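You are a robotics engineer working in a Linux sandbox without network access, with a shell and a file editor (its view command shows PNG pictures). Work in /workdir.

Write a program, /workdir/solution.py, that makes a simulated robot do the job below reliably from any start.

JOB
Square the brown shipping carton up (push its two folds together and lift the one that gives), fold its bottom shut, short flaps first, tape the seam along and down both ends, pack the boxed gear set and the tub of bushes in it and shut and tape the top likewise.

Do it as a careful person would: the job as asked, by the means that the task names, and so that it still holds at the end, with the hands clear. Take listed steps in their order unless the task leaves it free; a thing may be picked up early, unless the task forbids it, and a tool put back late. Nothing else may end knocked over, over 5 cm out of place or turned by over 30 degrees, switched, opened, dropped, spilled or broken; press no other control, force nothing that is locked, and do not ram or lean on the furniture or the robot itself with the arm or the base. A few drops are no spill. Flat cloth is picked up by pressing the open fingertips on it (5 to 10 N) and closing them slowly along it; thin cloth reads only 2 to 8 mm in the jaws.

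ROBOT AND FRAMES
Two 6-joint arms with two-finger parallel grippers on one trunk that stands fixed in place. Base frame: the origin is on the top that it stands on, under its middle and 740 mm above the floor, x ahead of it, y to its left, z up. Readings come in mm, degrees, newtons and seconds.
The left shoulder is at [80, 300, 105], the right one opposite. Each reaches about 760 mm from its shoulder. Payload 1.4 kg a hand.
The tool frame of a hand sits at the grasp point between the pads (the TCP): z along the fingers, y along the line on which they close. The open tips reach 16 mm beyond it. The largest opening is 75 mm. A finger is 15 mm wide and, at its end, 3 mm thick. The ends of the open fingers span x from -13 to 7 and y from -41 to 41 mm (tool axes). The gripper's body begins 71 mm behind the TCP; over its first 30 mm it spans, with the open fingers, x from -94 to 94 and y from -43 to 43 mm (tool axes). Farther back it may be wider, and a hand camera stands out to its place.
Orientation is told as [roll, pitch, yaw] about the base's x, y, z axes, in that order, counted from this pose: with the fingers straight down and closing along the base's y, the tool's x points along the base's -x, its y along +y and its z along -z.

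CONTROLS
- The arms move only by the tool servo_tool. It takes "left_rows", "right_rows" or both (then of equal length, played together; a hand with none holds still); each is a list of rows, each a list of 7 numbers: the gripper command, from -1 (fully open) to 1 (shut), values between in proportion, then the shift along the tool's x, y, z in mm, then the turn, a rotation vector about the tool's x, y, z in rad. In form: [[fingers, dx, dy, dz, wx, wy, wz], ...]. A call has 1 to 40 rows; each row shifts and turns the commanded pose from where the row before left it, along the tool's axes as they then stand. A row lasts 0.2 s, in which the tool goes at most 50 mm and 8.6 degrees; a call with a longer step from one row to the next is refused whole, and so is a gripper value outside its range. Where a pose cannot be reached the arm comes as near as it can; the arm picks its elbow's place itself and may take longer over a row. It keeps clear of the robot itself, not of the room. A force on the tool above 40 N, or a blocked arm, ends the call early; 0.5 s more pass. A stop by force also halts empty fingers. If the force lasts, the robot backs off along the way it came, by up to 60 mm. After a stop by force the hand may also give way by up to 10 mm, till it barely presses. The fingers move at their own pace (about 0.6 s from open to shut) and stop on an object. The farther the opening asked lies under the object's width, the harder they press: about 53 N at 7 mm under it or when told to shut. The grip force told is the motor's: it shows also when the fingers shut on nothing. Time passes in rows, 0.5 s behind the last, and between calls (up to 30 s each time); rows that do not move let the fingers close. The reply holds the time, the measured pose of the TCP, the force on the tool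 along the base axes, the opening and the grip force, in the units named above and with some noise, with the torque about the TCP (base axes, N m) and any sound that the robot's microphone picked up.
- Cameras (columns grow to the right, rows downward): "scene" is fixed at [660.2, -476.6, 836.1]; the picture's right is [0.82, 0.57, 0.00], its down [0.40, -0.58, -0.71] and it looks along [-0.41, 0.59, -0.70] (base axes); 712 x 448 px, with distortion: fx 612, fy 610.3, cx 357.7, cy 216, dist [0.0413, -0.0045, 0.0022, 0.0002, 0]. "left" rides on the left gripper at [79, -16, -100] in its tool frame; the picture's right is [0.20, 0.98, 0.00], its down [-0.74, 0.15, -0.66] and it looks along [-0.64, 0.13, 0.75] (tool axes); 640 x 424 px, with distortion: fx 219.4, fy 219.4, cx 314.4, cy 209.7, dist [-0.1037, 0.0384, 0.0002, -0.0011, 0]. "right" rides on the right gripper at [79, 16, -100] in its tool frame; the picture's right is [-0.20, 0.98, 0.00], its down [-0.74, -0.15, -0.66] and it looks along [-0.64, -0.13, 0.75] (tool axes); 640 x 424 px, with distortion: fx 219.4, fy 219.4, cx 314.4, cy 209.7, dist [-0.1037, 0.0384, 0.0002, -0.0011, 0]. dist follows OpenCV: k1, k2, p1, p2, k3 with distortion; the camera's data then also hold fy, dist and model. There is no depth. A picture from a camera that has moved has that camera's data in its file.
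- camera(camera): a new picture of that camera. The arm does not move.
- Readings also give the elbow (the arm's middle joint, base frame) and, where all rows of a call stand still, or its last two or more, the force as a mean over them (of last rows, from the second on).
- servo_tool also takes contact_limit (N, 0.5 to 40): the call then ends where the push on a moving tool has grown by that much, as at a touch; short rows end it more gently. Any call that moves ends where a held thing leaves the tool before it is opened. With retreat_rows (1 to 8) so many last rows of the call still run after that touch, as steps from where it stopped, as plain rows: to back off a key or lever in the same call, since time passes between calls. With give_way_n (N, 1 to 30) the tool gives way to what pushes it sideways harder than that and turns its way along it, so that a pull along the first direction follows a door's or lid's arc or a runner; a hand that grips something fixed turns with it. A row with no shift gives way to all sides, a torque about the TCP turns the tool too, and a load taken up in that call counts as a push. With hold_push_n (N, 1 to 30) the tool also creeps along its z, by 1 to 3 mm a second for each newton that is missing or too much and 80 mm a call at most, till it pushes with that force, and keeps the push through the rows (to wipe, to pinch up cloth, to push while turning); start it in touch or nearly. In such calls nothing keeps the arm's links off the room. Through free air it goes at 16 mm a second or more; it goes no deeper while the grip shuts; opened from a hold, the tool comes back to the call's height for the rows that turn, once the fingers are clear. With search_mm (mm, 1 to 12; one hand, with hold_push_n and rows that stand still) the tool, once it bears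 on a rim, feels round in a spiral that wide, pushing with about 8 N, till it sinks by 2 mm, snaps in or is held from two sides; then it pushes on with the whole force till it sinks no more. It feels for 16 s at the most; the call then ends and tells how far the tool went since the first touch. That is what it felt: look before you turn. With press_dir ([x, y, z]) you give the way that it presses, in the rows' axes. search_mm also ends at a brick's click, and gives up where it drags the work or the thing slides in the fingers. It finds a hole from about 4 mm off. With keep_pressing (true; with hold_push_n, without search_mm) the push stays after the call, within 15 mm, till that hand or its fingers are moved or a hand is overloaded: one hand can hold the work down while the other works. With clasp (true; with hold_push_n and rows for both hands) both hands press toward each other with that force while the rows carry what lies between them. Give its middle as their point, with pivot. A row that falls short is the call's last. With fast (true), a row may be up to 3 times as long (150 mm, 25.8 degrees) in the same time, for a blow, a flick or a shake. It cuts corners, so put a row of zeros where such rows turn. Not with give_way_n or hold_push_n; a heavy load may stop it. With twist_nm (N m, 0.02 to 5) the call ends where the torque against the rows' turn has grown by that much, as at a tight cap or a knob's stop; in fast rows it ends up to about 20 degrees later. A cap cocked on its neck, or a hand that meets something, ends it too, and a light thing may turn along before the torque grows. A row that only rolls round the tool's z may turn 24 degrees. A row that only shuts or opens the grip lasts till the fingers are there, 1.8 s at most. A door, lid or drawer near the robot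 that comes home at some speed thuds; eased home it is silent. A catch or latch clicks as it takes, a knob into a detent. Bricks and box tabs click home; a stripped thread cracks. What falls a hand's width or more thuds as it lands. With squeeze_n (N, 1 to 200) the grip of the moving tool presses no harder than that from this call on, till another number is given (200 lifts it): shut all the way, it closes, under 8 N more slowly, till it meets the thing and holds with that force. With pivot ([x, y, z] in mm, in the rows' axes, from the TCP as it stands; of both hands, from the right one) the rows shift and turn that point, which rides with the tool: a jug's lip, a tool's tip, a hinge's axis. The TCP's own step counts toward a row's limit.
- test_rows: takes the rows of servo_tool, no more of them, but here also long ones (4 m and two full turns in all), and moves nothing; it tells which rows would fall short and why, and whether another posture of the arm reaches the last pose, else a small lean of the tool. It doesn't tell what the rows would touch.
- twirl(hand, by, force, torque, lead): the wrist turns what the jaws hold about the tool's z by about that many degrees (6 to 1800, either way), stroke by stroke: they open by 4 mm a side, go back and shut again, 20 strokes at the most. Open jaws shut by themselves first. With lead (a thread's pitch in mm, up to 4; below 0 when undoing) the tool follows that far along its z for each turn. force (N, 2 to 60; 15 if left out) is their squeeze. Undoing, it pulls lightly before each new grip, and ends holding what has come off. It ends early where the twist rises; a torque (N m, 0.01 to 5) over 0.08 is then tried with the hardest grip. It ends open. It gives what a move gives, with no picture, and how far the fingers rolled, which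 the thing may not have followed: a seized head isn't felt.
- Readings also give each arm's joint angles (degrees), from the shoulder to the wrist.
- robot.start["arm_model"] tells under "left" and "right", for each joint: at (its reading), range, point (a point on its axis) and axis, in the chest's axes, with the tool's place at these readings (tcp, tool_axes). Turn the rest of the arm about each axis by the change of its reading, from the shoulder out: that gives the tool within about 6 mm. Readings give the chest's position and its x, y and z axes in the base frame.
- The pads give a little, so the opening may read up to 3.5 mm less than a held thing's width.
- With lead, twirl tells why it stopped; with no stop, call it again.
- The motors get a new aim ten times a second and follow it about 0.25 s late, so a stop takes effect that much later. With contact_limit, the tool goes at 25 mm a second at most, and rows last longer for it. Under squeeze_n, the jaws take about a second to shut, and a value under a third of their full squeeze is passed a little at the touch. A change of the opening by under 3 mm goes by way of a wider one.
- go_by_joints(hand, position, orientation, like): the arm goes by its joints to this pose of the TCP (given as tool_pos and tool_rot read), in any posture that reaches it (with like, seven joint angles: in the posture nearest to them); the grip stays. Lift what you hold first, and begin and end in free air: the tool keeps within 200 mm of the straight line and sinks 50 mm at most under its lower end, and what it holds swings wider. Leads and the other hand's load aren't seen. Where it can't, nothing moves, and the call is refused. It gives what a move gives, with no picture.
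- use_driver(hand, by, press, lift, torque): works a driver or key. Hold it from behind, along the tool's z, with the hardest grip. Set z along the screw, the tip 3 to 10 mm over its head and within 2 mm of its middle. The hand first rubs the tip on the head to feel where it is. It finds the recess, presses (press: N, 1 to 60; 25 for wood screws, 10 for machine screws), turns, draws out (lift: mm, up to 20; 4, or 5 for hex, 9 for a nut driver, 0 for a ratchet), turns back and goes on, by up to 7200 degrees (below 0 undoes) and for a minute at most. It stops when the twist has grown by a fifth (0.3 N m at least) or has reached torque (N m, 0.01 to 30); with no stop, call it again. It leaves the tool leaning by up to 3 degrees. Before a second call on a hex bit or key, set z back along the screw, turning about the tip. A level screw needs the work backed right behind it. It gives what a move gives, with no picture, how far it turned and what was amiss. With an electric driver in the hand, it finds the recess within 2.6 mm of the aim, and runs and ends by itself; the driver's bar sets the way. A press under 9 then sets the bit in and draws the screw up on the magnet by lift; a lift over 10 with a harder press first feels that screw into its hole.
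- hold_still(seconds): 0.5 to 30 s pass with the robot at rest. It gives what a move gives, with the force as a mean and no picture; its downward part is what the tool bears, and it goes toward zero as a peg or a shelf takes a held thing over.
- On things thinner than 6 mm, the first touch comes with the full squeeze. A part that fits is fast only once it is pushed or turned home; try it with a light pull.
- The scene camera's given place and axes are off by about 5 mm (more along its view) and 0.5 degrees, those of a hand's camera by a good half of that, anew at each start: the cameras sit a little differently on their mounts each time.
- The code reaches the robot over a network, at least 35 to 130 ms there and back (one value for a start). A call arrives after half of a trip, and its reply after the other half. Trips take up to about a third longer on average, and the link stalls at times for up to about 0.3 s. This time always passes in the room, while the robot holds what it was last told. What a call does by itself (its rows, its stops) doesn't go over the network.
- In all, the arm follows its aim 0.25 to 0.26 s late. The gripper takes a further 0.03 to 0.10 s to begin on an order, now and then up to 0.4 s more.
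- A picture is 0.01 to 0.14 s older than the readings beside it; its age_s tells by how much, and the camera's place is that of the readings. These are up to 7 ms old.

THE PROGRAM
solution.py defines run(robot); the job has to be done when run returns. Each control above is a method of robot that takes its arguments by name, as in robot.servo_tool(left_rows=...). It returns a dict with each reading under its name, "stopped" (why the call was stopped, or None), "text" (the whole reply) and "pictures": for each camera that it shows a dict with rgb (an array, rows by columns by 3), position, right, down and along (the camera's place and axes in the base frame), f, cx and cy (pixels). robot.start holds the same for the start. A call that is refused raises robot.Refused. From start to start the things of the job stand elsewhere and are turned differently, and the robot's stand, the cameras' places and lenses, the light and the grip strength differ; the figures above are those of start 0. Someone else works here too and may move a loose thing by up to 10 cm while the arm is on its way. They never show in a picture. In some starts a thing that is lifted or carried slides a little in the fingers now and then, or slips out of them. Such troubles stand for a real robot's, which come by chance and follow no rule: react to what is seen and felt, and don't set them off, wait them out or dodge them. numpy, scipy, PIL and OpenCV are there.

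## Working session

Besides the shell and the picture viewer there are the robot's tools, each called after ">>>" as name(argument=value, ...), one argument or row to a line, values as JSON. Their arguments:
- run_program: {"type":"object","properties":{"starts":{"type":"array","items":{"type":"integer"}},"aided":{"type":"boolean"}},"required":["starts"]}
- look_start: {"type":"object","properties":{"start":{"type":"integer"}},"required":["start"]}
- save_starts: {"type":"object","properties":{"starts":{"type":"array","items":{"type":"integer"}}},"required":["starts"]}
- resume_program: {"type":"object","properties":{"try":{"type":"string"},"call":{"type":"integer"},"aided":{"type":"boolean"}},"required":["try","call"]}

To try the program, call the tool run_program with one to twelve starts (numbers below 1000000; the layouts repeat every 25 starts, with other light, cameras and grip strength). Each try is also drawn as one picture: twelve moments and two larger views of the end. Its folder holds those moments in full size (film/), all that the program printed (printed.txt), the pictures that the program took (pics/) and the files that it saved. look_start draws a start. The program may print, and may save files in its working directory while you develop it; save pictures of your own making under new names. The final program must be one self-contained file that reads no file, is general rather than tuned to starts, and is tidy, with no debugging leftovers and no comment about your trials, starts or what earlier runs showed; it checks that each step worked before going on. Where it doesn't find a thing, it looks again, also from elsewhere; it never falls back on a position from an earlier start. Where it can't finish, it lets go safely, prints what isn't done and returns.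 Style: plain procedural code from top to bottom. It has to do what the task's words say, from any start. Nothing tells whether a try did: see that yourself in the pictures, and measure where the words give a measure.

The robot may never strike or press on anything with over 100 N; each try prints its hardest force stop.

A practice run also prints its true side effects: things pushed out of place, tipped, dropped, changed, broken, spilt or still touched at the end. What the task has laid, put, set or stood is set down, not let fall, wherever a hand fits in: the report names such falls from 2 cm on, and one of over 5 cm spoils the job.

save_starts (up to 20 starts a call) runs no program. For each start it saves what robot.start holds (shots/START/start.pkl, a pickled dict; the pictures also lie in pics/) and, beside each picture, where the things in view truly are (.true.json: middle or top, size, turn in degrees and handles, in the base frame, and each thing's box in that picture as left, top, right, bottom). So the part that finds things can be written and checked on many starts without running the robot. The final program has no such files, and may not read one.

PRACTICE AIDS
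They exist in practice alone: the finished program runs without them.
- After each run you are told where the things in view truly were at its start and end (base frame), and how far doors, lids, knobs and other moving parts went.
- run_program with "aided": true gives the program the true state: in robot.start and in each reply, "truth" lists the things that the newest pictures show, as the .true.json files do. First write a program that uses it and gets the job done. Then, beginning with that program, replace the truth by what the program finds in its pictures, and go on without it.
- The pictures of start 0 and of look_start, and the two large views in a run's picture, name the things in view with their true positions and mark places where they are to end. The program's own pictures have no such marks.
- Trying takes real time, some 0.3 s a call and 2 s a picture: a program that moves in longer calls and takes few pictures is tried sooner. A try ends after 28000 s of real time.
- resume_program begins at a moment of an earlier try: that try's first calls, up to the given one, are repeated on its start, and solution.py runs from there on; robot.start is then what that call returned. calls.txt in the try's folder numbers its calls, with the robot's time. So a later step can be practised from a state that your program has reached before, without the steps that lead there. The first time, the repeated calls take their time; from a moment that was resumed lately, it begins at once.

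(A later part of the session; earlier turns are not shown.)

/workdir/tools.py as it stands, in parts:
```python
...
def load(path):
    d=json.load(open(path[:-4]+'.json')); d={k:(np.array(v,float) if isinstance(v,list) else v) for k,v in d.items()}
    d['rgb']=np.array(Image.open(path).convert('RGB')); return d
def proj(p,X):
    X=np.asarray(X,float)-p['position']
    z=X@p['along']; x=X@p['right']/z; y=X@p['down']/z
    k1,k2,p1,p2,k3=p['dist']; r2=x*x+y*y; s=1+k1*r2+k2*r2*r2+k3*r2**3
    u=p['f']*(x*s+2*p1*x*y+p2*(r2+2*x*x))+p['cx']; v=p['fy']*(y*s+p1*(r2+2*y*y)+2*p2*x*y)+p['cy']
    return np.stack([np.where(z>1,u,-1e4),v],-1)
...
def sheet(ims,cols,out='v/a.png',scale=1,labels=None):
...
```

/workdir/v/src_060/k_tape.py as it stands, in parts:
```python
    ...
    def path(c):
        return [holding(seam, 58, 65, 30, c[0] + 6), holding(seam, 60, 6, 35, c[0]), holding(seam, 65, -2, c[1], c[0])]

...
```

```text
truly, at the start (base frame, mm): brown shipping carton middle [215.0, 140.0, 2.0], turned 90.0 degrees; boxed gear set middle [338.0, -114.0, 18.0], turned 129.0 degrees; brown shipping carton inside top [257.0, 140.0, 79.0], turned 90.0 degrees; tub of bushes middle [132.0, -4.0, 19.0], turned -172.0 degrees; brown shipping carton back bottom flap middle [301.0, 290.0, 11.0], turned to 0.0 degrees (shut 90.0, open 0.0); blue plug middle [325.0, -444.0, 7.0], turned -90.0 degrees; brown shipping carton back wall middle [215.0, 290.0, 11.0], turned to 178.0 degrees (shut 90.0, open 0.0); brown shipping carton front bottom flap middle [301.0, 140.0, 2.0], turned to 0.0 degrees (shut 90.0, open 0.0); brown shipping carton left bottom flap middle [297.0, 110.0, 8.0], turned to 0.0 degrees (shut 90.0, open 0.0); blue plug middle [325.0, -496.0, 7.0], turned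 -90.0 degrees; brown shipping carton left wall middle [215.0, 110.0, 8.0], turned to 2.0 degrees (shut 90.0, open 0.0); brown shipping carton back top flap middle [129.0, 290.0, 11.0], turned to 0.0 degrees (shut 90.0, open 0.0); blue motor lead middle [201.0, -470.0, 3.0]; brown shipping carton front top flap middle [129.0, 140.0, 2.0], turned to 0.0 degrees (shut 90.0, open 0.0); brown shipping carton left top flap middle [133.0, 110.0, 8.0], turned to 0.0 degrees (shut 90.0, open 0.0); red tape gun middle [186.0, 541.0, 29.0], turned -170.0 degrees
truly, at the end (base frame, mm): brown shipping carton middle [176.0, 155.0, 50.0], turned 45.0 degrees; brown shipping carton right top flap middle [279.0, 150.0, 94.0], turned to 90.0 degrees (shut 90.0, open 0.0); brown shipping carton right wall middle [306.0, 177.0, 50.0], turned to 90.2 degrees (shut 90.0, open 0.0); blue plug middle [325.0, -444.0, 7.0], turned -90.0 degrees; brown shipping carton front top flap middle [204.0, 128.0, 98.0], turned to 90.1 degrees (shut 90.0, open 0.0); brown shipping carton back top flap middle [258.0, 73.0, 98.0], turned to 90.3 degrees (shut 90.0, open 0.0); blue plug middle [325.0, -496.0, 7.0], turned -90.0 degrees; brown shipping carton back wall middle [285.0, 47.0, 50.0], turned to 89.8 degrees (shut 90.0, open 0.0); blue motor lead middle [201.0, -470.0, 3.0]; brown shipping carton left top flap middle [183.0, 52.0, 94.0], turned to 90.0 degrees (shut 90.0, open 0.0); red tape gun middle [176.0, 526.0, 29.0], turned -163.0 degrees; brown shipping carton left wall middle [156.0, 25.0, 50.0], turned to 90.2 degrees (shut 90.0, open 0.0)
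truly, parts that move: brown shipping carton back bottom flap turns from 90 (shut) to 0 (open) degrees: 0 at the start, -0.1 to 90.4 on the way, 90 at the end; brown shipping carton back wall turns from 90 (shut) to 0 (open) degrees: 178 at the start, 45 to 178 on the way, 89.8 at the end; brown shipping carton front bottom flap turns from 90 (shut) to 0 (open) degrees: 0 at the start, 0 to 90.5 on the way, 90 at the end; brown shipping carton left bottom flap turns from 90 (shut) to 0 (open) degrees: 0 at the start, -0.4 to 153.1 on the way, 89.7 at the end; brown shipping carton left wall turns from 90 (shut) to 0 (open) degrees: 2 at the start, 2 to 135 on the way, 90.2 at the end; brown shipping carton back top flap turns from 90 (shut) to 0 (open) degrees: 0 at the start, -2.3 to 90.3 on the way, 90.3 at the end; brown shipping carton front top flap turns from 90 (shut) to 0 (open) degrees: 0 at the start, 0 to 90.3 on the way, 90.1 at the end; brown shipping carton left top flap turns from 90 (shut) to 0 (open) degrees: 0 at the start, -3.1 to 128.8 on the way, 90 at the end
Could not tape the top: the robot stopped short (out of reach)

start 108: the program ran to its end; ended at 1216 s after 569 calls; force stops 0; side effects: none; picture: runs/097_start108/film.png
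truly, at the start (base frame, mm): brown shipping carton middle [215.0, 90.0, 2.0], turned 90.0 degrees; boxed gear set middle [278.0, -111.0, 18.0], turned -143.0 degrees; brown shipping carton inside top [257.0, 90.0, 79.0], turned 90.0 degrees; tub of bushes middle [169.0, -119.0, 19.0], turned 123.0 degrees; brown shipping carton back bottom flap middle [301.0, 240.0, 11.0], turned to 0.0 degrees (shut 90.0, open 0.0); brown shipping carton back wall middle [215.0, 240.0, 11.0], turned to 178.0 degrees (shut 90.0, open 0.0); blue plug middle [325.0, -494.0, 7.0], turned -90.0 degrees; brown shipping carton front bottom flap middle [301.0, 90.0, 2.0], turned to 0.0 degrees (shut 90.0, open 0.0); brown shipping carton left bottom flap middle [297.0, 60.0, 8.0], turned to 0.0 degrees (shut 90.0, open 0.0); blue plug middle [325.0, -546.0, 7.0], turned -90.0 degrees; brown shipping carton back top flap middle [129.0, 240.0, 11.0], turned to 0.0 degrees (shut 90.0, open 0.0); red tape gun middle [186.0, 491.0, 29.0], turned -170.0 degrees; brown shipping carton left wall middle [215.0, 60.0, 8.0], turned to 2.0 degrees (shut 90.0, open 0.0); blue motor lead middle [201.0, -520.0, 3.0]; brown shipping carton front top flap middle [129.0, 90.0, 2.0], turned to 0.0 degrees (shut 90.0, open 0.0); brown shipping carton left top flap middle [133.0, 60.0, 8.0], turned to 0.0 degrees (shut 90.0, open 0.0)
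truly, at the end (base frame, mm): brown shipping carton middle [196.0, 154.0, 50.0], turned 44.0 degrees; brown shipping carton right top flap middle [295.0, 146.0, 94.0], turned to 89.9 degrees (shut 90.0, open 0.0); brown shipping carton right wall middle [324.0, 171.0, 50.0], turned to 92.4 degrees (shut 90.0, open 0.0); brown shipping carton front top flap middle [222.0, 127.0, 98.0], turned to 90.1 degrees (shut 90.0, open 0.0); brown shipping carton back top flap middle [271.0, 67.0, 98.0], turned to 90.2 degrees (shut 90.0, open 0.0); blue plug middle [325.0, -494.0, 7.0], turned -90.0 degrees; brown shipping carton back wall middle [298.0, 39.0, 50.0], turned to 87.6 degrees (shut 90.0, open 0.0); blue plug middle [325.0, -546.0, 7.0], turned -90.0 degrees; red tape gun middle [186.0, 493.0, 29.0], turned -169.0 degrees; brown shipping carton left top flap middle [198.0, 48.0, 94.0], turned to 89.9 degrees (shut 90.0, open 0.0); blue motor lead middle [201.0, -520.0, 3.0]; brown shipping carton left wall middle [170.0, 23.0, 50.0], turned to 92.4 degrees (shut 90.0, open 0.0)
truly, parts that move: brown shipping carton back bottom flap turns from 90 (shut) to 0 (open) degrees: 0 at the start, -1.5 to 90.3 on the way, 90 at the end; brown shipping carton back wall turns from 90 (shut) to 0 (open) degrees: 178 at the start, 45 to 178 on the way, 87.6 at the end; brown shipping carton front bottom flap turns from 90 (shut) to 0 (open) degrees: 0 at the start, -1.5 to 90.3 on the way, 90 at the end; brown shipping carton left bottom flap turns from 90 (shut) to 0 (open) degrees: 0 at the start, 0 to 153.3 on the way, 89.7 at the end; brown shipping carton back top flap turns from 90 (shut) to 0 (open) degrees: 0 at the start, -1.3 to 90.3 on the way, 90.2 at the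 end; brown shipping carton left wall turns from 90 (shut) to 0 (open) degrees: 2 at the start, 2 to 135 on the way, 92.4 at the end; brown shipping carton front top flap turns from 90 (shut) to 0 (open) degrees: 0 at the start, 0 to 90.1 on the way, 90.1 at the end; brown shipping carton left top flap turns from 90 (shut) to 0 (open) degrees: 0 at the start, 0 to 128.8 on the way, 89.9 at the end

start 110: the program ran to its end; ended at 1288 s after 605 calls; force stops 0; side effects: none; picture: runs/097_start110/film.png
truly, at the start (base frame, mm): brown shipping carton middle [207.0, 112.0, 2.0], turned 89.0 degrees; boxed gear set middle [175.0, -82.0, 18.0], turned -66.0 degrees; brown shipping carton inside top [249.0, 111.0, 79.0], turned 89.0 degrees; tub of bushes middle [173.0, -189.0, 19.0], turned 161.0 degrees; brown shipping carton back bottom flap middle [297.0, 260.0, 11.0], turned to 0.0 degrees (shut 90.0, open 0.0); blue plug middle [325.0, -444.0, 7.0], turned -90.0 degrees; brown shipping carton back wall middle [211.0, 262.0, 11.0], turned to 178.0 degrees (shut 90.0, open 0.0); brown shipping carton front bottom flap middle [294.0, 110.0, 2.0], turned to 0.0 degrees (shut 90.0, open 0.0); blue plug middle [325.0, -496.0, 7.0], turned -90.0 degrees; brown shipping carton left bottom flap middle [289.0, 80.0, 8.0], turned to 0.0 degrees (shut 90.0, open 0.0); blue motor lead middle [201.0, -470.0, 3.0]; brown shipping carton back top flap middle [125.0, 264.0, 11.0], turned to 0.0 degrees (shut 90.0, open 0.0); brown shipping carton left wall middle [206.0, 82.0, 8.0], turned to 2.0 degrees (shut 90.0, open 0.0); red tape gun middle [186.0, 541.0, 29.0], turned -170.0 degrees; brown shipping carton front top flap middle [121.0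, 114.0, 2.0], turned to 0.0 degrees (shut 90.0, open 0.0); brown shipping carton left top flap middle [124.0, 84.0, 8.0], turned to 0.0 degrees (shut 90.0, open 0.0)
truly, at the end (base frame, mm): brown shipping carton middle [189.0, 154.0, 50.0], turned 45.0 degrees; brown shipping carton right top flap middle [289.0, 148.0, 94.0], turned to 90.0 degrees (shut 90.0, open 0.0); brown shipping carton right wall middle [317.0, 174.0, 50.0], turned to 92.3 degrees (shut 90.0, open 0.0); blue plug middle [325.0, -444.0, 7.0], turned -90.0 degrees; brown shipping carton front top flap middle [216.0, 127.0, 98.0], turned to 90.3 degrees (shut 90.0, open 0.0); brown shipping carton back top flap middle [267.0, 68.0, 98.0], turned to 90.3 degrees (shut 90.0, open 0.0); blue plug middle [325.0, -496.0, 7.0], turned -90.0 degrees; brown shipping carton back wall middle [294.0, 42.0, 50.0], turned to 87.7 degrees (shut 90.0, open 0.0); blue motor lead middle [201.0, -470.0, 3.0]; brown shipping carton left top flap middle [195.0, 48.0, 94.0], turned to 90.0 degrees (shut 90.0, open 0.0); red tape gun middle [180.0, 550.0, 29.0], turned -171.0 degrees; brown shipping carton left wall middle [167.0, 22.0, 50.0], turned to 92.3 degrees (shut 90.0, open 0.0)
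truly, parts that move: brown shipping carton back bottom flap turns from 90 (shut) to 0 (open) degrees: 0 at the start, -1.5 to 90.4 on the way, 90 at the end; brown shipping carton back wall turns from 90 (shut) to 0 (open) degrees: 178 at the start, 45 to 178 on the way, 87.7 at the end; brown shipping carton front bottom flap turns from 90 (shut) to 0 (open) degrees: 0 at the start, -1.5 to 90.4 on the way, 90 at the end; brown shipping carton left bottom flap turns from 90 (shut) to 0 (open) degrees: 0 at the start, 0 to 153.3 on the way, 89.7 at the end; brown shipping carton back top flap turns from 90 (shut) to 0 (open) degrees: 0 at the start, -2.3 to 90.3 on the way, 90.3 at the end; brown shipping carton left wall turns from 90 (shut) to 0 (open) degrees: 2 at the start, 2 to 135 on the way, 92.3 at the end; brown shipping carton front top flap turns from 90 (shut) to 0 (open) degrees: 0 at the start, 0 to 90.3 on the way, 90.3 at the end; brown shipping carton left top flap turns from 90 (shut) to 0 (open) degrees: 0 at the start, 0 to 128.9 on the way, 90 at the end

start 114: the program ran to its end; ended at 1165 s after 540 calls; force stops 0; side effects: none; picture: runs/097_start114/film.png
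truly, at the start (base frame, mm): boxed gear set middle [292.0, -169.0, 18.0], turned 140.0 degrees; brown shipping carton inside top [207.0, 90.0, 79.0], turned 90.0 degrees; brown shipping carton back bottom flap middle [251.0, 240.0, 11.0], turned to 0.0 degrees (shut 90.0, open 0.0); brown shipping carton right bottom flap middle [247.0, 270.0, 4.0], turned to -0.0 degrees (shut 90.0, open 0.0); brown shipping carton right wall middle [165.0, 270.0, 4.0], turned to 2.0 degrees (shut 90.0, open 0.0); brown shipping carton back wall middle [165.0, 240.0, 11.0], turned to 178.0 degrees (shut 90.0, open 0.0); blue plug middle [275.0, -494.0, 7.0], turned -90.0 degrees; brown shipping carton front bottom flap middle [251.0, 90.0, 2.0], turned to 0.0 degrees (shut 90.0, open 0.0); brown shipping carton left bottom flap middle [247.0, 60.0, 8.0], turned to 0.0 degrees (shut 90.0, open 0.0); blue plug middle [275.0, -546.0, 7.0], turned -90.0 degrees; brown shipping carton right top flap middle [83.0, 270.0, 4.0], turned to -0.0 degrees (shut 90.0, open 0.0); brown shipping carton back top flap middle [79.0, 240.0, 11.0], turned to 0.0 degrees (shut 90.0, open 0.0); brown shipping carton left wall middle [165.0, 60.0, 8.0], turned to 2.0 degrees (shut 90.0, open 0.0); red tape gun middle [136.0, 491.0, 29.0], turned -170.0 degrees; blue motor lead middle [151.0, -520.0, 3.0]; brown shipping carton front top flap middle [79.0, 90.0, 2.0], turned to 0.0 degrees (shut 90.0, open 0.0)
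truly, at the end (base frame, mm): brown shipping carton middle [194.0, 154.0, 50.0], turned 44.0 degrees; brown shipping carton right top flap middle [295.0, 147.0, 94.0], turned to 89.8 degrees (shut 90.0, open 0.0); brown shipping carton right wall middle [323.0, 173.0, 50.0], turned to 91.3 degrees (shut 90.0, open 0.0); brown shipping carton front top flap middle [221.0, 127.0, 98.0], turned to 90.1 degrees (shut 90.0, open 0.0); brown shipping carton back top flap middle [272.0, 69.0, 98.0], turned to 90.1 degrees (shut 90.0, open 0.0); blue plug middle [275.0, -494.0, 7.0], turned -90.0 degrees; brown shipping carton back wall middle [299.0, 42.0, 50.0], turned to 88.7 degrees (shut 90.0, open 0.0); blue plug middle [275.0, -546.0, 7.0], turned -90.0 degrees; red tape gun middle [139.0, 495.0, 29.0], turned -168.0 degrees; blue motor lead middle [151.0, -520.0, 3.0]
truly, parts that move: brown shipping carton back bottom flap turns from 90 (shut) to 0 (open) degrees: 0 at the start, -1.5 to 90.4 on the way, 90 at the end; brown shipping carton right bottom flap turns from 90 (shut) to 0 (open) degrees: -0 at the start, -0 to 149.1 on the way, 89.7 at the end; brown shipping carton right wall turns from 90 (shut) to 0 (open) degrees: 2 at the start, 2 to 135 on the way, 91.3 at the end; brown shipping carton back wall turns from 90 (shut) to 0 (open) degrees: 178 at the start, 45 to 178 on the way, 88.7 at the end; brown shipping carton front bottom flap turns from 90 (shut) to 0 (open) degrees: 0 at the start, -1.5 to 90.4 on the way, 90 at the end; brown shipping carton left bottom flap turns from 90 (shut) to 0 (open) degrees: 0 at the start, 0 to 153.1 on the way, 89.7 at the end; brown shipping carton right top flap turns from 90 (shut) to 0 (open) degrees: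 -0 at the start, -1.1 to 130.3 on the way, 89.8 at the end; brown shipping carton back top flap turns from 90 (shut) to 0 (open) degrees: 0 at the start, -1.9 to 90.3 on the way, 90.1 at the end

start 117: the program ran to its end; ended at 1356 s after 622 calls; force stops 0; side effects: none; picture: runs/097_start117/film.png
truly, at the start (base frame, mm): brown shipping carton middle [171.0, 167.0, 2.0], turned 89.0 degrees; boxed gear set middle [181.0, -52.0, 18.0], turned -67.0 degrees; brown shipping carton inside top [213.0, 166.0, 79.0], turned 89.0 degrees; tub of bushes middle [62.0, -145.0, 19.0], turned 7.0 degrees; brown shipping carton back bottom flap middle [261.0, 315.0, 11.0], turned to 0.0 degrees (shut 90.0, open 0.0); brown shipping carton front bottom flap middle [257.0, 165.0, 2.0], turned to 0.0 degrees (shut 90.0, open 0.0); brown shipping carton left bottom flap middle [252.0, 135.0, 8.0], turned to 0.0 degrees (shut 90.0, open 0.0); brown shipping carton back wall middle [174.0, 317.0, 11.0], turned to 178.0 degrees (shut 90.0, open 0.0); blue plug middle [225.0, -444.0, 7.0], turned -90.0 degrees; blue plug middle [225.0, -496.0, 7.0], turned -90.0 degrees; brown shipping carton left wall middle [170.0, 137.0, 8.0], turned to 2.0 degrees (shut 90.0, open 0.0); brown shipping carton back top flap middle [88.0, 319.0, 11.0], turned to 0.0 degrees (shut 90.0, open 0.0); brown shipping carton front top flap middle [84.0, 169.0, 2.0], turned to 0.0 degrees (shut 90.0, open 0.0); brown shipping carton left top flap middle [87.0, 139.0, 8.0], turned to 0.0 degrees (shut 90.0, open 0.0)
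truly, at the end (base frame, mm): brown shipping carton middle [177.0, 172.0, 50.0], turned 38.0 degrees; brown shipping carton right top flap middle [282.0, 155.0, 94.0], turned to 90.0 degrees (shut 90.0, open 0.0); brown shipping carton right wall middle [311.0, 179.0, 50.0], turned to 87.6 degrees (shut 90.0, open 0.0); brown shipping carton front top flap middle [200.0, 142.0, 98.0], turned to 90.3 degrees (shut 90.0, open 0.0); brown shipping carton back top flap middle [253.0, 85.0, 98.0], turned to 90.3 degrees (shut 90.0, open 0.0); brown shipping carton back wall middle [277.0, 55.0, 50.0], turned to 92.4 degrees (shut 90.0, open 0.0); blue plug middle [225.0, -496.0, 7.0], turned -90.0 degrees; brown shipping carton left top flap middle [172.0, 72.0, 94.0], turned to 90.0 degrees (shut 90.0, open 0.0); brown shipping carton left wall middle [143.0, 47.0, 50.0], turned to 87.6 degrees (shut 90.0, open 0.0)
truly, parts that move: brown shipping carton back bottom flap turns from 90 (shut) to 0 (open) degrees: 0 at the start, 0 to 90.4 on the way, 90 at the end; brown shipping carton front bottom flap turns from 90 (shut) to 0 (open) degrees: 0 at the start, 0 to 90.4 on the way, 90 at the end; brown shipping carton left bottom flap turns from 90 (shut) to 0 (open) degrees: 0 at the start, 0 to 153.5 on the way, 89.7 at the end; brown shipping carton back wall turns from 90 (shut) to 0 (open) degrees: 178 at the start, 45 to 178 on the way, 92.4 at the end; brown shipping carton left wall turns from 90 (shut) to 0 (open) degrees: 2 at the start, 2 to 135 on the way, 87.6 at the end; brown shipping carton back top flap turns from 90 (shut) to 0 (open) degrees: 0 at the start, -3.6 to 90.3 on the way, 90.3 at the end; brown shipping carton front top flap turns from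 90 (shut) to 0 (open) degrees: 0 at the start, 0 to 90.3 on the way, 90.3 at the end; brown shipping carton left top flap turns from 90 (shut) to 0 (open) degrees: 0 at the start, 0 to 128.9 on the way, 90 at the end
Could not pack the tub: the robot stopped short (out of reach)
Could not let go: the tub is not to be seen

start 121: the program ran to its end; ended at 1254 s after 580 calls; force stops 0; side effects: none; picture: runs/097_start121/film.png
truly, at the start (base frame, mm): brown shipping carton middle [185.0, 135.0, 2.0], turned 67.0 degrees; boxed gear set middle [170.0, -103.0, 18.0], turned -115.0 degrees; brown shipping carton inside top [224.0, 119.0, 79.0], turned 67.0 degrees; tub of bushes middle [239.0, -238.0, 19.0], turned 83.0 degrees; brown shipping carton back bottom flap middle [323.0, 240.0, 11.0], turned to 0.0 degrees (shut 90.0, open 0.0); brown shipping carton back wall middle [243.0, 273.0, 11.0], turned to 178.0 degrees (shut 90.0, open 0.0); brown shipping carton back top flap middle [163.0, 307.0, 11.0], turned to 0.0 degrees (shut 90.0, open 0.0); blue plug middle [275.0, -494.0, 7.0], turned -90.0 degrees; brown shipping carton front bottom flap middle [265.0, 102.0, 2.0], turned to 0.0 degrees (shut 90.0, open 0.0); brown shipping carton left bottom flap middle [250.0, 75.0, 8.0], turned to 0.0 degrees (shut 90.0, open 0.0); blue plug middle [275.0, -546.0, 7.0], turned -90.0 degrees; brown shipping carton left wall middle [174.0, 107.0, 8.0], turned to 2.0 degrees (shut 90.0, open 0.0); brown shipping carton front top flap middle [106.0, 168.0, 2.0], turned to 0.0 degrees (shut 90.0, open 0.0); red tape gun middle [159.0, 515.0, 29.0], turned -179.0 degrees; blue motor lead middle [151.0, -520.0, 3.0]; brown shipping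 carton left top flap middle [98.0, 139.0, 8.0], turned to 0.0 degrees (shut 90.0, open 0.0)
truly, at the end (base frame, mm): brown shipping carton middle [198.0, 153.0, 50.0], turned 41.0 degrees; brown shipping carton right top flap middle [297.0, 140.0, 94.0], turned to 90.0 degrees (shut 90.0, open 0.0); brown shipping carton right wall middle [327.0, 164.0, 50.0], turned to 91.8 degrees (shut 90.0, open 0.0); brown shipping carton front top flap middle [223.0, 124.0, 98.0], turned to 90.3 degrees (shut 90.0, open 0.0); brown shipping carton back top flap middle [270.0, 63.0, 98.0], turned to 90.3 degrees (shut 90.0, open 0.0); blue plug middle [275.0, -494.0, 7.0], turned -90.0 degrees; brown shipping carton back wall middle [295.0, 34.0, 50.0], turned to 88.2 degrees (shut 90.0, open 0.0); brown shipping carton left top flap middle [196.0, 47.0, 94.0], turned to 90.0 degrees (shut 90.0, open 0.0); blue plug middle [275.0, -546.0, 7.0], turned -90.0 degrees; red tape gun middle [159.0, 520.0, 29.0], turned 178.0 degrees; brown shipping carton left wall middle [166.0, 23.0, 50.0], turned to 91.8 degrees (shut 90.0, open 0.0)
truly, parts that move: brown shipping carton back bottom flap turns from 90 (shut) to 0 (open) degrees: 0 at the start, -1.5 to 90.4 on the way, 90 at the end; brown shipping carton back wall turns from 90 (shut) to 0 (open) degrees: 178 at the start, 45 to 178 on the way, 88.2 at the end; brown shipping carton back top flap turns from 90 (shut) to 0 (open) degrees: 0 at the start, -1.1 to 90.3 on the way, 90.3 at the end; brown shipping carton front bottom flap turns from 90 (shut) to 0 (open) degrees: 0 at the start, -1.5 to 90.4 on the way, 90 at the end; brown shipping carton left bottom flap turns from 90 (shut) to 0 (open) degrees: 0 at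 the start, 0 to 153.1 on the way, 89.7 at the end; brown shipping carton left wall turns from 90 (shut) to 0 (open) degrees: 2 at the start, 2 to 135 on the way, 91.8 at the end; brown shipping carton front top flap turns from 90 (shut) to 0 (open) degrees: 0 at the start, -0.3 to 90.3 on the way, 90.3 at the end; brown shipping carton left top flap turns from 90 (shut) to 0 (open) degrees: 0 at the start, 0 to 127.8 on the way, 90 at the end
```

```bash
cd /workdir; ls runs/097_start102/pics | grep png | sed 's/.png//; s/_scene/s/; s/_left/l/; s/_right/r/' | tr '\n' ' '; echo; cat runs/097_start102/pics/$(ls runs/097_start102/pics | grep json | tail -1); echo; grep -c . runs/097_start102/calls.txt; grep camera runs/097_start102/calls.txt | tail -5; cat tools.py | head -30
```

```text
000l 000r 000s 006s 007l 008r 010l 013l 015l 018l 020l 023l 025l 028l 030l 033l 035l 038r 041r 043r 046r 048r 051r 053r 056r 058r 061r 063r 064s 069r 070s 090l 091s 107s 108l 109r 123s 124l 125r 140s 141l 142r 169s 170l 171r 189s 190l 191r 202s 203l 204r 215s 216l 217r 228s 229l 230r 241s 242l 243r 253s 254l 255r 266s 267l 268r 271l 272s 278l 279s 286s 287r 288l 294s 295r 330l 331s 339s 340l 341r 343l 354s 355l 356r 367s 368l 369r 379s 380l 381r 391s 392l 393r 396r 397s 399s 400r 404r 405s 412s 413l 431r 436l 437s 446s 447r 463l 466s 467l 468r 478s 479l 480r 489s 490l 491r 507s 508l 509r 524s 525l 526r 529l 530s 536l 537s 544s 545r 546l 552s 553r 590l 591s 599s 600l 601r 603l 
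{"position": [373.6, 385.8, 343.0], "right": [0.7943, 0.0697, 0.6035], "down": [-0.4888, -0.5166, 0.7029], "along": [0.3607, -0.8534, -0.3763], "f": 219.4, "cx": 314.4, "cy": 209.7, "fy": 219.4, "dist": [-0.1037, 0.0384, 0.0002, -0.0011, 0], "model": "radial", "age_s": 0.03}
569
555 1137.5 s camera
563 1153.2 s camera
564 1153.3 s camera
565 1153.4 s camera
567 1155.4 s camera
import numpy as np, json, cv2, glob, pickle, os
from PIL import Image, ImageDraw
def load(path):
    d=json.load(open(path[:-4]+'.json')); d={k:(np.array(v,float) if isinstance(v,list) else v) for k,v in d.items()}
    d['rgb']=np.array(Image.open(path).convert('RGB')); return d
def proj(p,X):
    X=np.asarray(X,float)-p['position']
    z=X@p['along']; x=X@p['right']/z; y=X@p['down']/z
    k1,k2,p1,p2,k3=p['dist']; r2=x*x+y*y; s=1+k1*r2+k2*r2*r2+k3*r2**3
    u=p['f']*(x*s+2*p1*x*y+p2*(r2+2*x*x))+p['cx']; v=p['fy']*(y*s+p1*(r2+2*y*y)+2*p2*x*y)+p['cy']
    return np.stack([np.where(z>1,u,-1e4),v],-1)
def ortho(p,o,ex,ey,w,h,s):
    a,b=np.meshgrid(np.arange(w)/s,np.arange(h)/s)
    X=np.array(o)+a[...,None]*np.array(ex)+b[...,None]*np.array(ey)
    uv=proj(p,X).astype(np.float32)
    return cv2.remap(p['rgb'],uv[...,0],uv[...,1],cv2.INTER_CUBIC)
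def sheet(ims,cols,out='v/a.png',scale=1,labels=None):
    ims=[Image.open(i).convert('RGB') if isinstance(i,str) else (Image.fromarray(i) if isinstance(i,np.ndarray) else i) for i in ims]
    ims=[i.resize((int(i.width*scale),int(i.height*scale)),Image.LANCZOS) for i in ims]
    w=max(i.width for i in ims); h=max(i.height for i in ims)
    W=Image.new('RGB',(w*min(cols,len(ims)),h*((len(ims)+cols-1)//cols)))
    d=ImageDraw.Draw(W)
    for k,i in enumerate(ims):
        W.paste(i,(w*(k%cols),h*(k//cols)))
        if labels: d.text((w*(k%cols)+3,h*(k//cols)+2),str(labels[k]),fill=(255,255,0))
    W.save(out)
```

```bash
cd /workdir && cat > ver.py <<'E'
# ver.py RUN starts... : tape pictures (near end and seam, far end) for bottom and top, and the goods inside
from tools import *
import sys
def crop(p,c,r,size):
    u=proj(p,np.array(c,float)); k=size/2/(r*p['f']/np.linalg.norm(p['position']-c))
    u=np.clip(u,size/2/k*0.8,np.array(p['rgb'].shape[1::-1])-size/2/k*0.8)
    return cv2.warpAffine(p['rgb'],np.array([[k,0,size/2-k*u[0]],[0,k,size/2-k*u[1]]]),(size,size),flags=cv2.INTER_CUBIC)
def pics(run):
    return sorted([(int(os.path.basename(f).split('_')[0]),os.path.basename(f).split('_')[1][0],f) for f in glob.glob(f'runs/{run}/pics/*.png')])
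if __name__=='__main__':
  ims=[];labs=[]
  for s in sys.argv[2:]:
    P=pics(f'{sys.argv[1]}_start{s}')+[(9999,'x','')]
    lone=[i for i in range(30,len(P)-1) if P[i+1][0]>P[i][0]+1 and P[i-1][0]<P[i][0]-1]
    far=[i for i in lone if ''.join(p[1] for p in P[i-3:i+1])=='slrl' and P[i][0]-P[i-1][0]<=4]
    goods=[i for i in lone if i not in far]
    bot=[i for i in far if i<goods[0]]
    print(s,[P[i][0] for i in far],[P[i][0] for i in goods])
    for i,z,r in ((bot[-1]-1,150,190),(bot[-1],150,190),(goods[-1],40,200),(far[-1]-1,70,190),(far[-1],70,190)):
        c=[205,145,z] if int(s)%25 in (22,5) and z!=40 else [245,95,z]
        ims.append(crop(load(P[i][2]),c,r,250)); labs.append(f'{s} {P[i][0]}{P[i][1]}')
  sheet(ims,5,labels=labs)
E
python3 ver.py 097 122 123 100 101 102 103; cp v/a.png v/b.png;  python3 ver.py 097 107 108 110 114 117 121
```

```text
122 [368, 688] [482, 519]
123 [371, 650] [475, 504]
100 [352, 734] [440, 476]
101 [356, 729] [465, 502]
102 [343, 603] [431, 463]
103 [354, 613] [434, 468]
107 [375, 738] [458, 500]
108 [333, 605] [435, 474]
110 [336, 641] [434, 465]
114 [335, 577] [413, 447]
117 [367, 661] [452, 498]
121 [361, 617] [456, 490]
```

View /workdir/v/b.png

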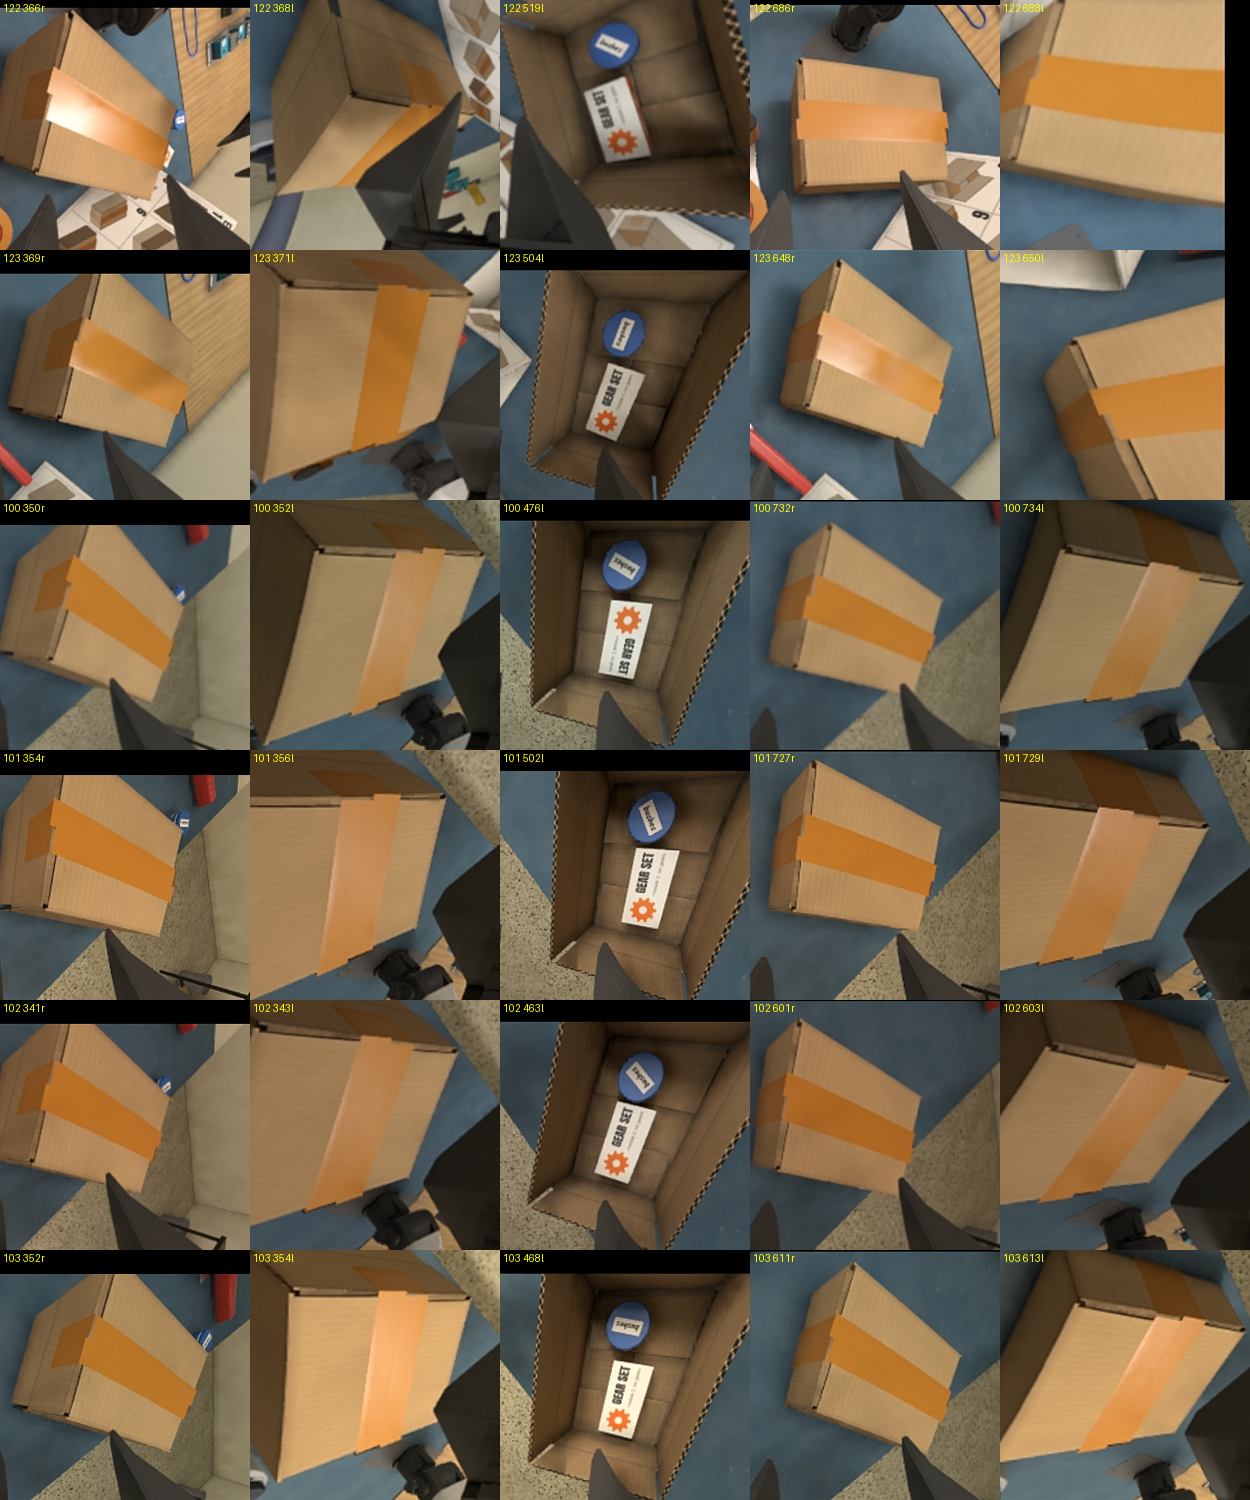

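View /workdir/v/a.png

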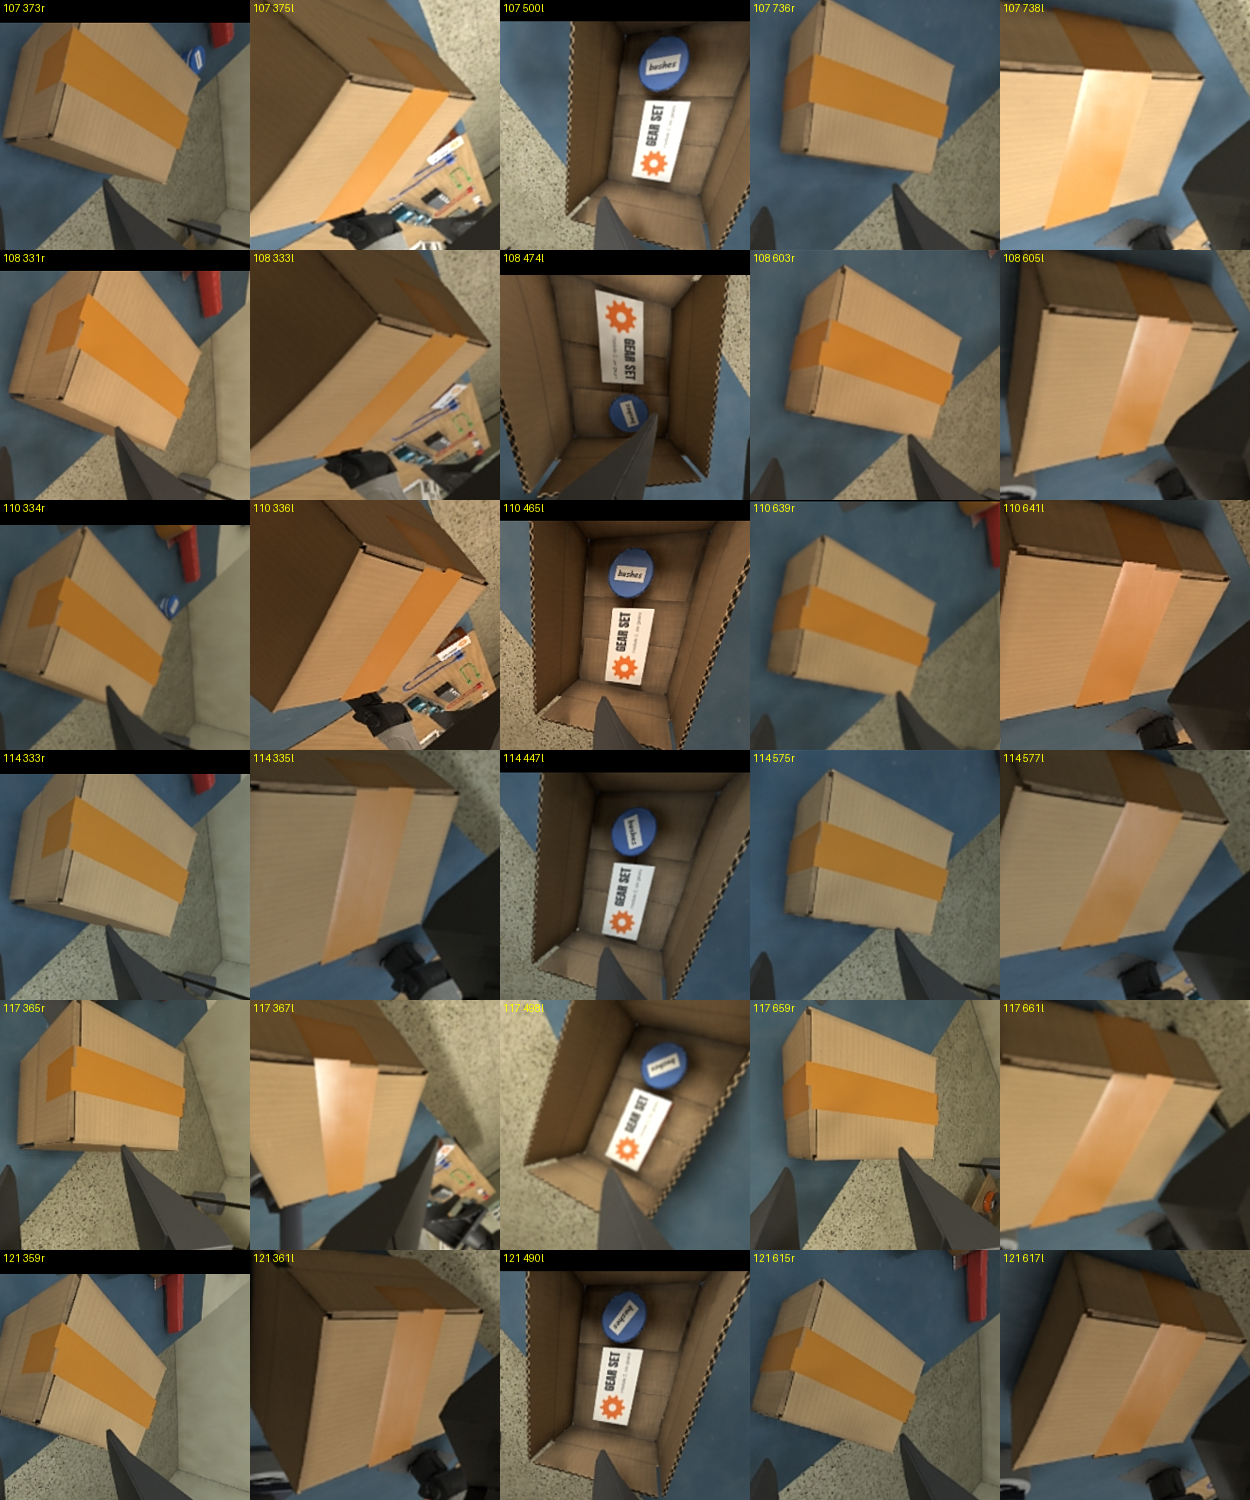

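```bash
cd /workdir && for s in 122 100 101 107 117; do echo -n "$s: "; ls runs/097_start$s/pics | grep png | sed 's/.png//; s/_scene/s/; s/_left/l/; s/_right/r/' | awk '$1+0>450' | tr '\n' ' '; echo; grep go_by runs/097_start$s/calls.txt | awk '{printf "%s ",$1}'; echo; done
```

```text
122: 454l 455s 463s 464r 482l 488l 489s 492l 493s 502s 503r 519l 522s 523l 524r 534s 535l 536r 554s 555l 556r 571s 572l 573r 583s 584l 585r 590r 591s 597r 598s 601r 602s 614l 615s 623l 624s 629s 630r 631l 637s 638r 675l 676s 684s 685l 686r 688l 692r 693s 702r 703s 710r 711s 721r 722s 734s 735l 736r 741r 742s 754r 755s 763r 764s 771r 772s 775r 776s 
1 2 
100: 459s 460r 476l 479s 480l 481r 493s 494l 495r 505s 506l 507r 526s 527l 528r 542s 543l 544r 554s 555l 556r 561l 562s 570l 571s 578s 579r 580l 587s 588r 606l 607s 615s 616l 617r 620s 621l 622r 628s 629l 630r 641s 642l 643r 653s 654l 655r 660l 661s 667l 668s 675s 676r 677l 683s 684r 721l 722s 730s 731l 732r 734l 
1 2 
101: 465r 471l 472s 475l 476s 483s 484r 502l 505s 506l 507r 520s 521l 522r 540s 541l 542r 558s 559l 560r 572s 573l 574r 578l 579s 584l 585s 592s 593r 594l 600s 601r 631l 632s 640s 641l 642r 652s 653l 654r 657l 658s 663l 664s 670s 671r 672l 677s 678r 716l 717s 725s 726l 727r 729l 
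1 2 589 
107: 458r 464l 465s 467s 468l 472l 473s 481s 482r 500l 503s 504l 505r 516s 517l 518r 528s 529l 530r 544s 545l 546r 560s 561l 562r 571s 572l 573r 578l 579s 587l 588s 594s 595r 596l 601s 602r 630l 631s 639s 640l 641r 651s 652l 653r 656l 657s 662l 663s 670s 671r 672l 677s 678r 725l 726s 734s 735l 736r 738l 
1 2 303 588 
117: 452r 459l 460s 467s 468r 483s 484r 488s 489l 490r 492s 493l 495s 496r 498l 501s 502l 503r 513s 514l 515r 532s 533l 534r 548s 549l 550r 560s 561l 562r 571s 572l 573r 576l 577s 584l 585s 591s 592r 593l 600s 601r 648l 649s 657s 658l 659r 661l 
1 2 446 
```

```bash
cd /workdir && cat > pv.py <<'E'
# pv.py cols scale RUN_start:n,n ... : the program's pictures by number
from tools import *
import sys
ims=[];labs=[]
for a in sys.argv[3:]:
    run,I=a.split(':')
    for n in I.split(','):
        f=glob.glob('runs/'+run.replace('_','_start')+f'/pics/{int(n):03d}_*.png')[0]; ims.append(f); labs.append(run+' '+os.path.basename(f))
sheet(ims,int(sys.argv[1]),scale=float(sys.argv[2]),labels=labs)
E
python3 pv.py 4 0.55 097_122:684,685,692,693,702,703,710,721,734,735,736,741,754,763,771,775
```

```text
(no output)
```

View /workdir/v/a.png

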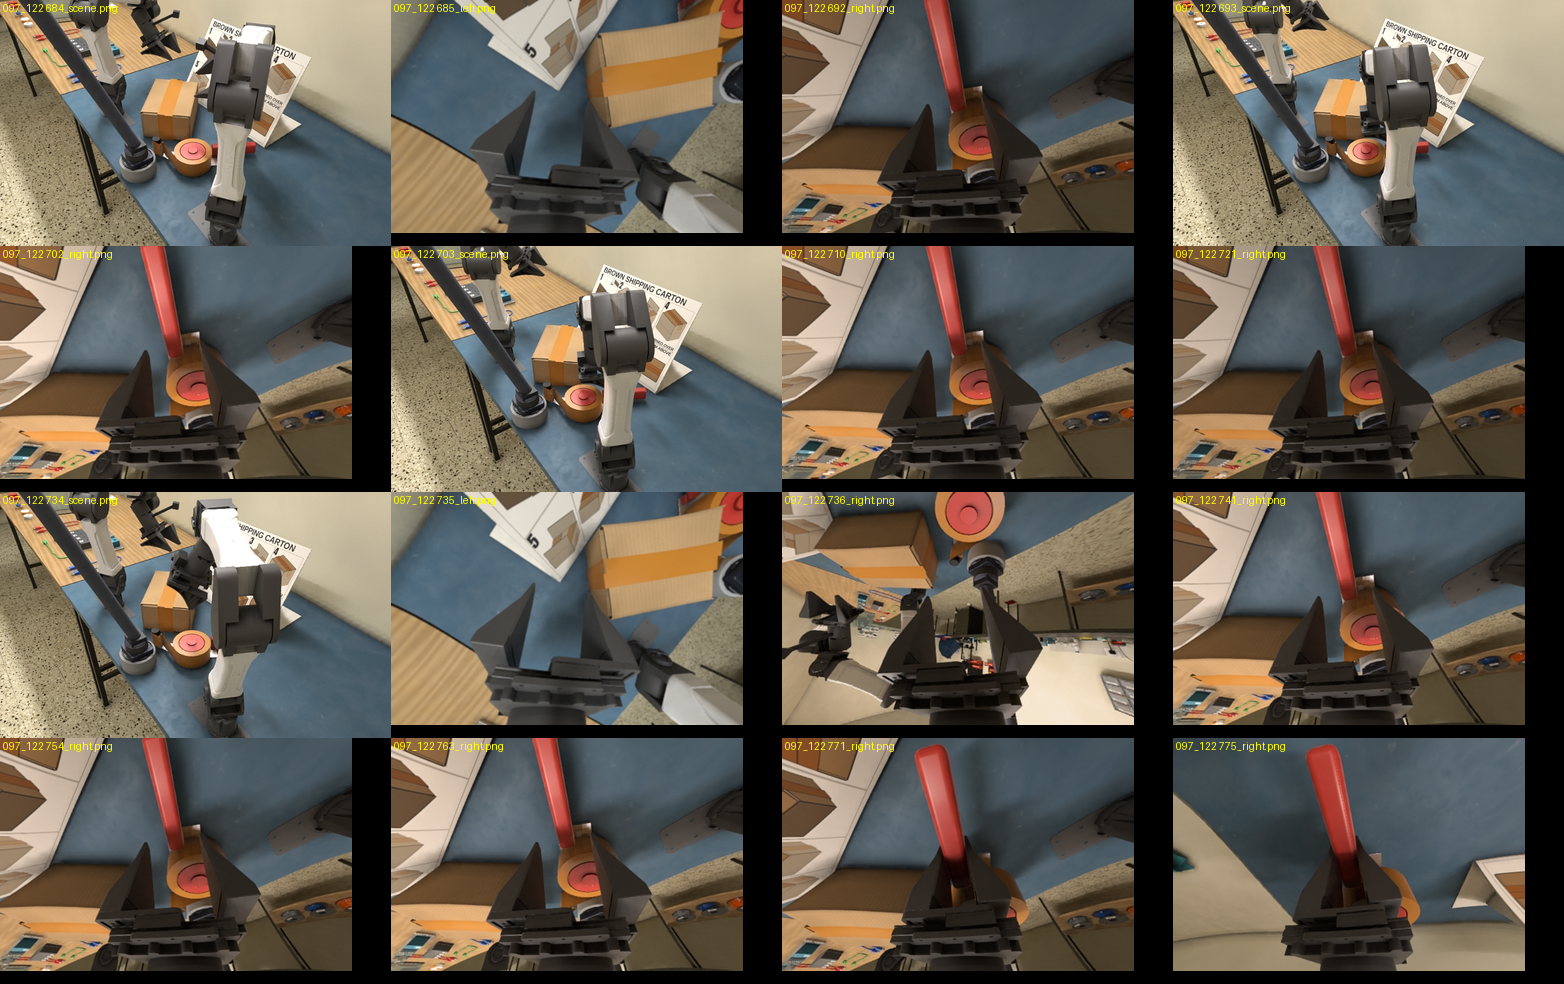

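```bash
cd /workdir && ct(){ awk -v a=$2 -v b=$3 '{d=$2-t; t=$2} $1>=a && $1<=b {printf "%s:%.1f%s ",$1,d,($4=="servo_tool"?"":substr($4,1,1))}' runs/$1/calls.txt; echo; echo; }; ct 097_start101 560 596; ct 097_start101 636 680; ct 097_start107 560 596;  ct 097_start107 636 690; ct 097_start100 546 572; ct 097_start117 425 462; python3 pv.py 4 0.55 097_101:600,601,631,632,640,642 097_107:601,639 097_100:587,588,615,616,617 097_117:467,483,484
```

```text
560:2.2 561:1.0 562:0.0c 563:0.1c 564:1.1 565:0.8 566:0.8 567:1.0 568:1.5 569:1.5 570:2.4 571:1.6 572:2.0 573:0.7 574:0.8 575:0.9 576:1.6 577:1.4 578:2.5 579:1.6 580:2.2 581:0.7 582:0.8 583:1.8 584:1.4 585:1.7 586:1.4 587:1.9 588:1.8 589:0.7g 590:11.6 591:7.0 592:0.8 593:0.0c 594:0.1c 595:2.5 596:1.6 

636:4.6 637:2.3 638:1.1 639:0.1c 640:0.1c 641:1.3 642:0.7 643:0.8 644:0.8 645:1.6 646:1.3 647:2.4 648:1.6 649:1.8 650:1.9 651:1.8 652:1.1 653:2.2 654:4.0 655:3.3 656:3.6 657:3.6 658:3.4 659:3.6 660:1.6 661:1.3 662:2.9 663:1.6 664:3.6 665:1.4 666:1.4 667:2.3 668:2.0 669:1.4 670:1.4 671:0.9 672:2.2 673:3.6 674:4.9 675:4.0 676:0.8 677:0.1c 678:0.1c 679:2.6 680:1.6 

560:0.2c 561:2.7 562:3.0 563:2.3 564:1.0 565:0.1c 566:0.2c 567:1.3 568:0.8 569:0.9 570:1.6 571:1.6 572:2.5 573:1.6 574:2.0 575:0.9 576:1.6 577:1.5 578:2.5 579:1.7 580:2.3 581:0.8 582:1.7 583:1.4 584:1.9 585:1.6 586:1.8 587:1.9 588:0.8g 589:15.6 590:7.1 591:6.8 592:0.9 593:0.1c 594:0.2c 595:2.6 596:1.6 

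636:2.7 637:3.0 638:2.3 639:1.1 640:0.2c 641:0.3c 642:1.2 643:0.9 644:0.8 645:0.9 646:1.7 647:1.5 648:2.5 649:1.4 650:1.8 651:2.1 652:1.7 653:1.0 654:2.2 655:4.1 656:3.5 657:1.4 658:1.9 659:1.4 660:2.1 661:1.8 662:1.8 663:1.5 664:2.0 665:3.5 666:3.6 667:3.5 668:3.9 669:1.7 670:1.2 671:3.1 672:1.6 673:3.5 674:1.5 675:1.5 676:2.4 677:1.9 678:1.8 679:1.5 680:1.8 681:1.1 682:2.2 683:3.9 684:4.8 685:4.1 686:0.8 687:0.2c 688:0.2c 689:2.6 690:1.6 

546:3.0 547:0.8 548:0.7 549:2.2 550:1.1 551:0.0c 552:0.1c 553:1.3 554:0.8 555:1.3 556:1.4 557:2.5 558:1.1 559:1.6 560:1.9 561:1.6 562:1.0 563:2.1 564:3.8 565:3.4 566:2.1 567:5.4 568:4.8 569:0.7 570:0.1c 571:0.0c 572:2.5 

425:1.8 426:2.1 427:2.1 428:0.1c 429:0.2c 430:9.4 431:0.9 432:2.0 433:1.3 434:1.8 435:1.5 436:1.6 437:1.5 438:1.8 439:1.1 440:1.8 441:1.9 442:1.2 443:7.5 444:0.2c 445:0.2c 446:1.1g 447:5.5 448:5.4 449:0.1c 450:0.2c 451:0.2c 452:7.6 453:0.1c 454:0.2c 455:4.3 456:0.2c 457:0.1c 458:3.3 459:0.2c 460:3.3 461:4.6 462:0.1c 
```

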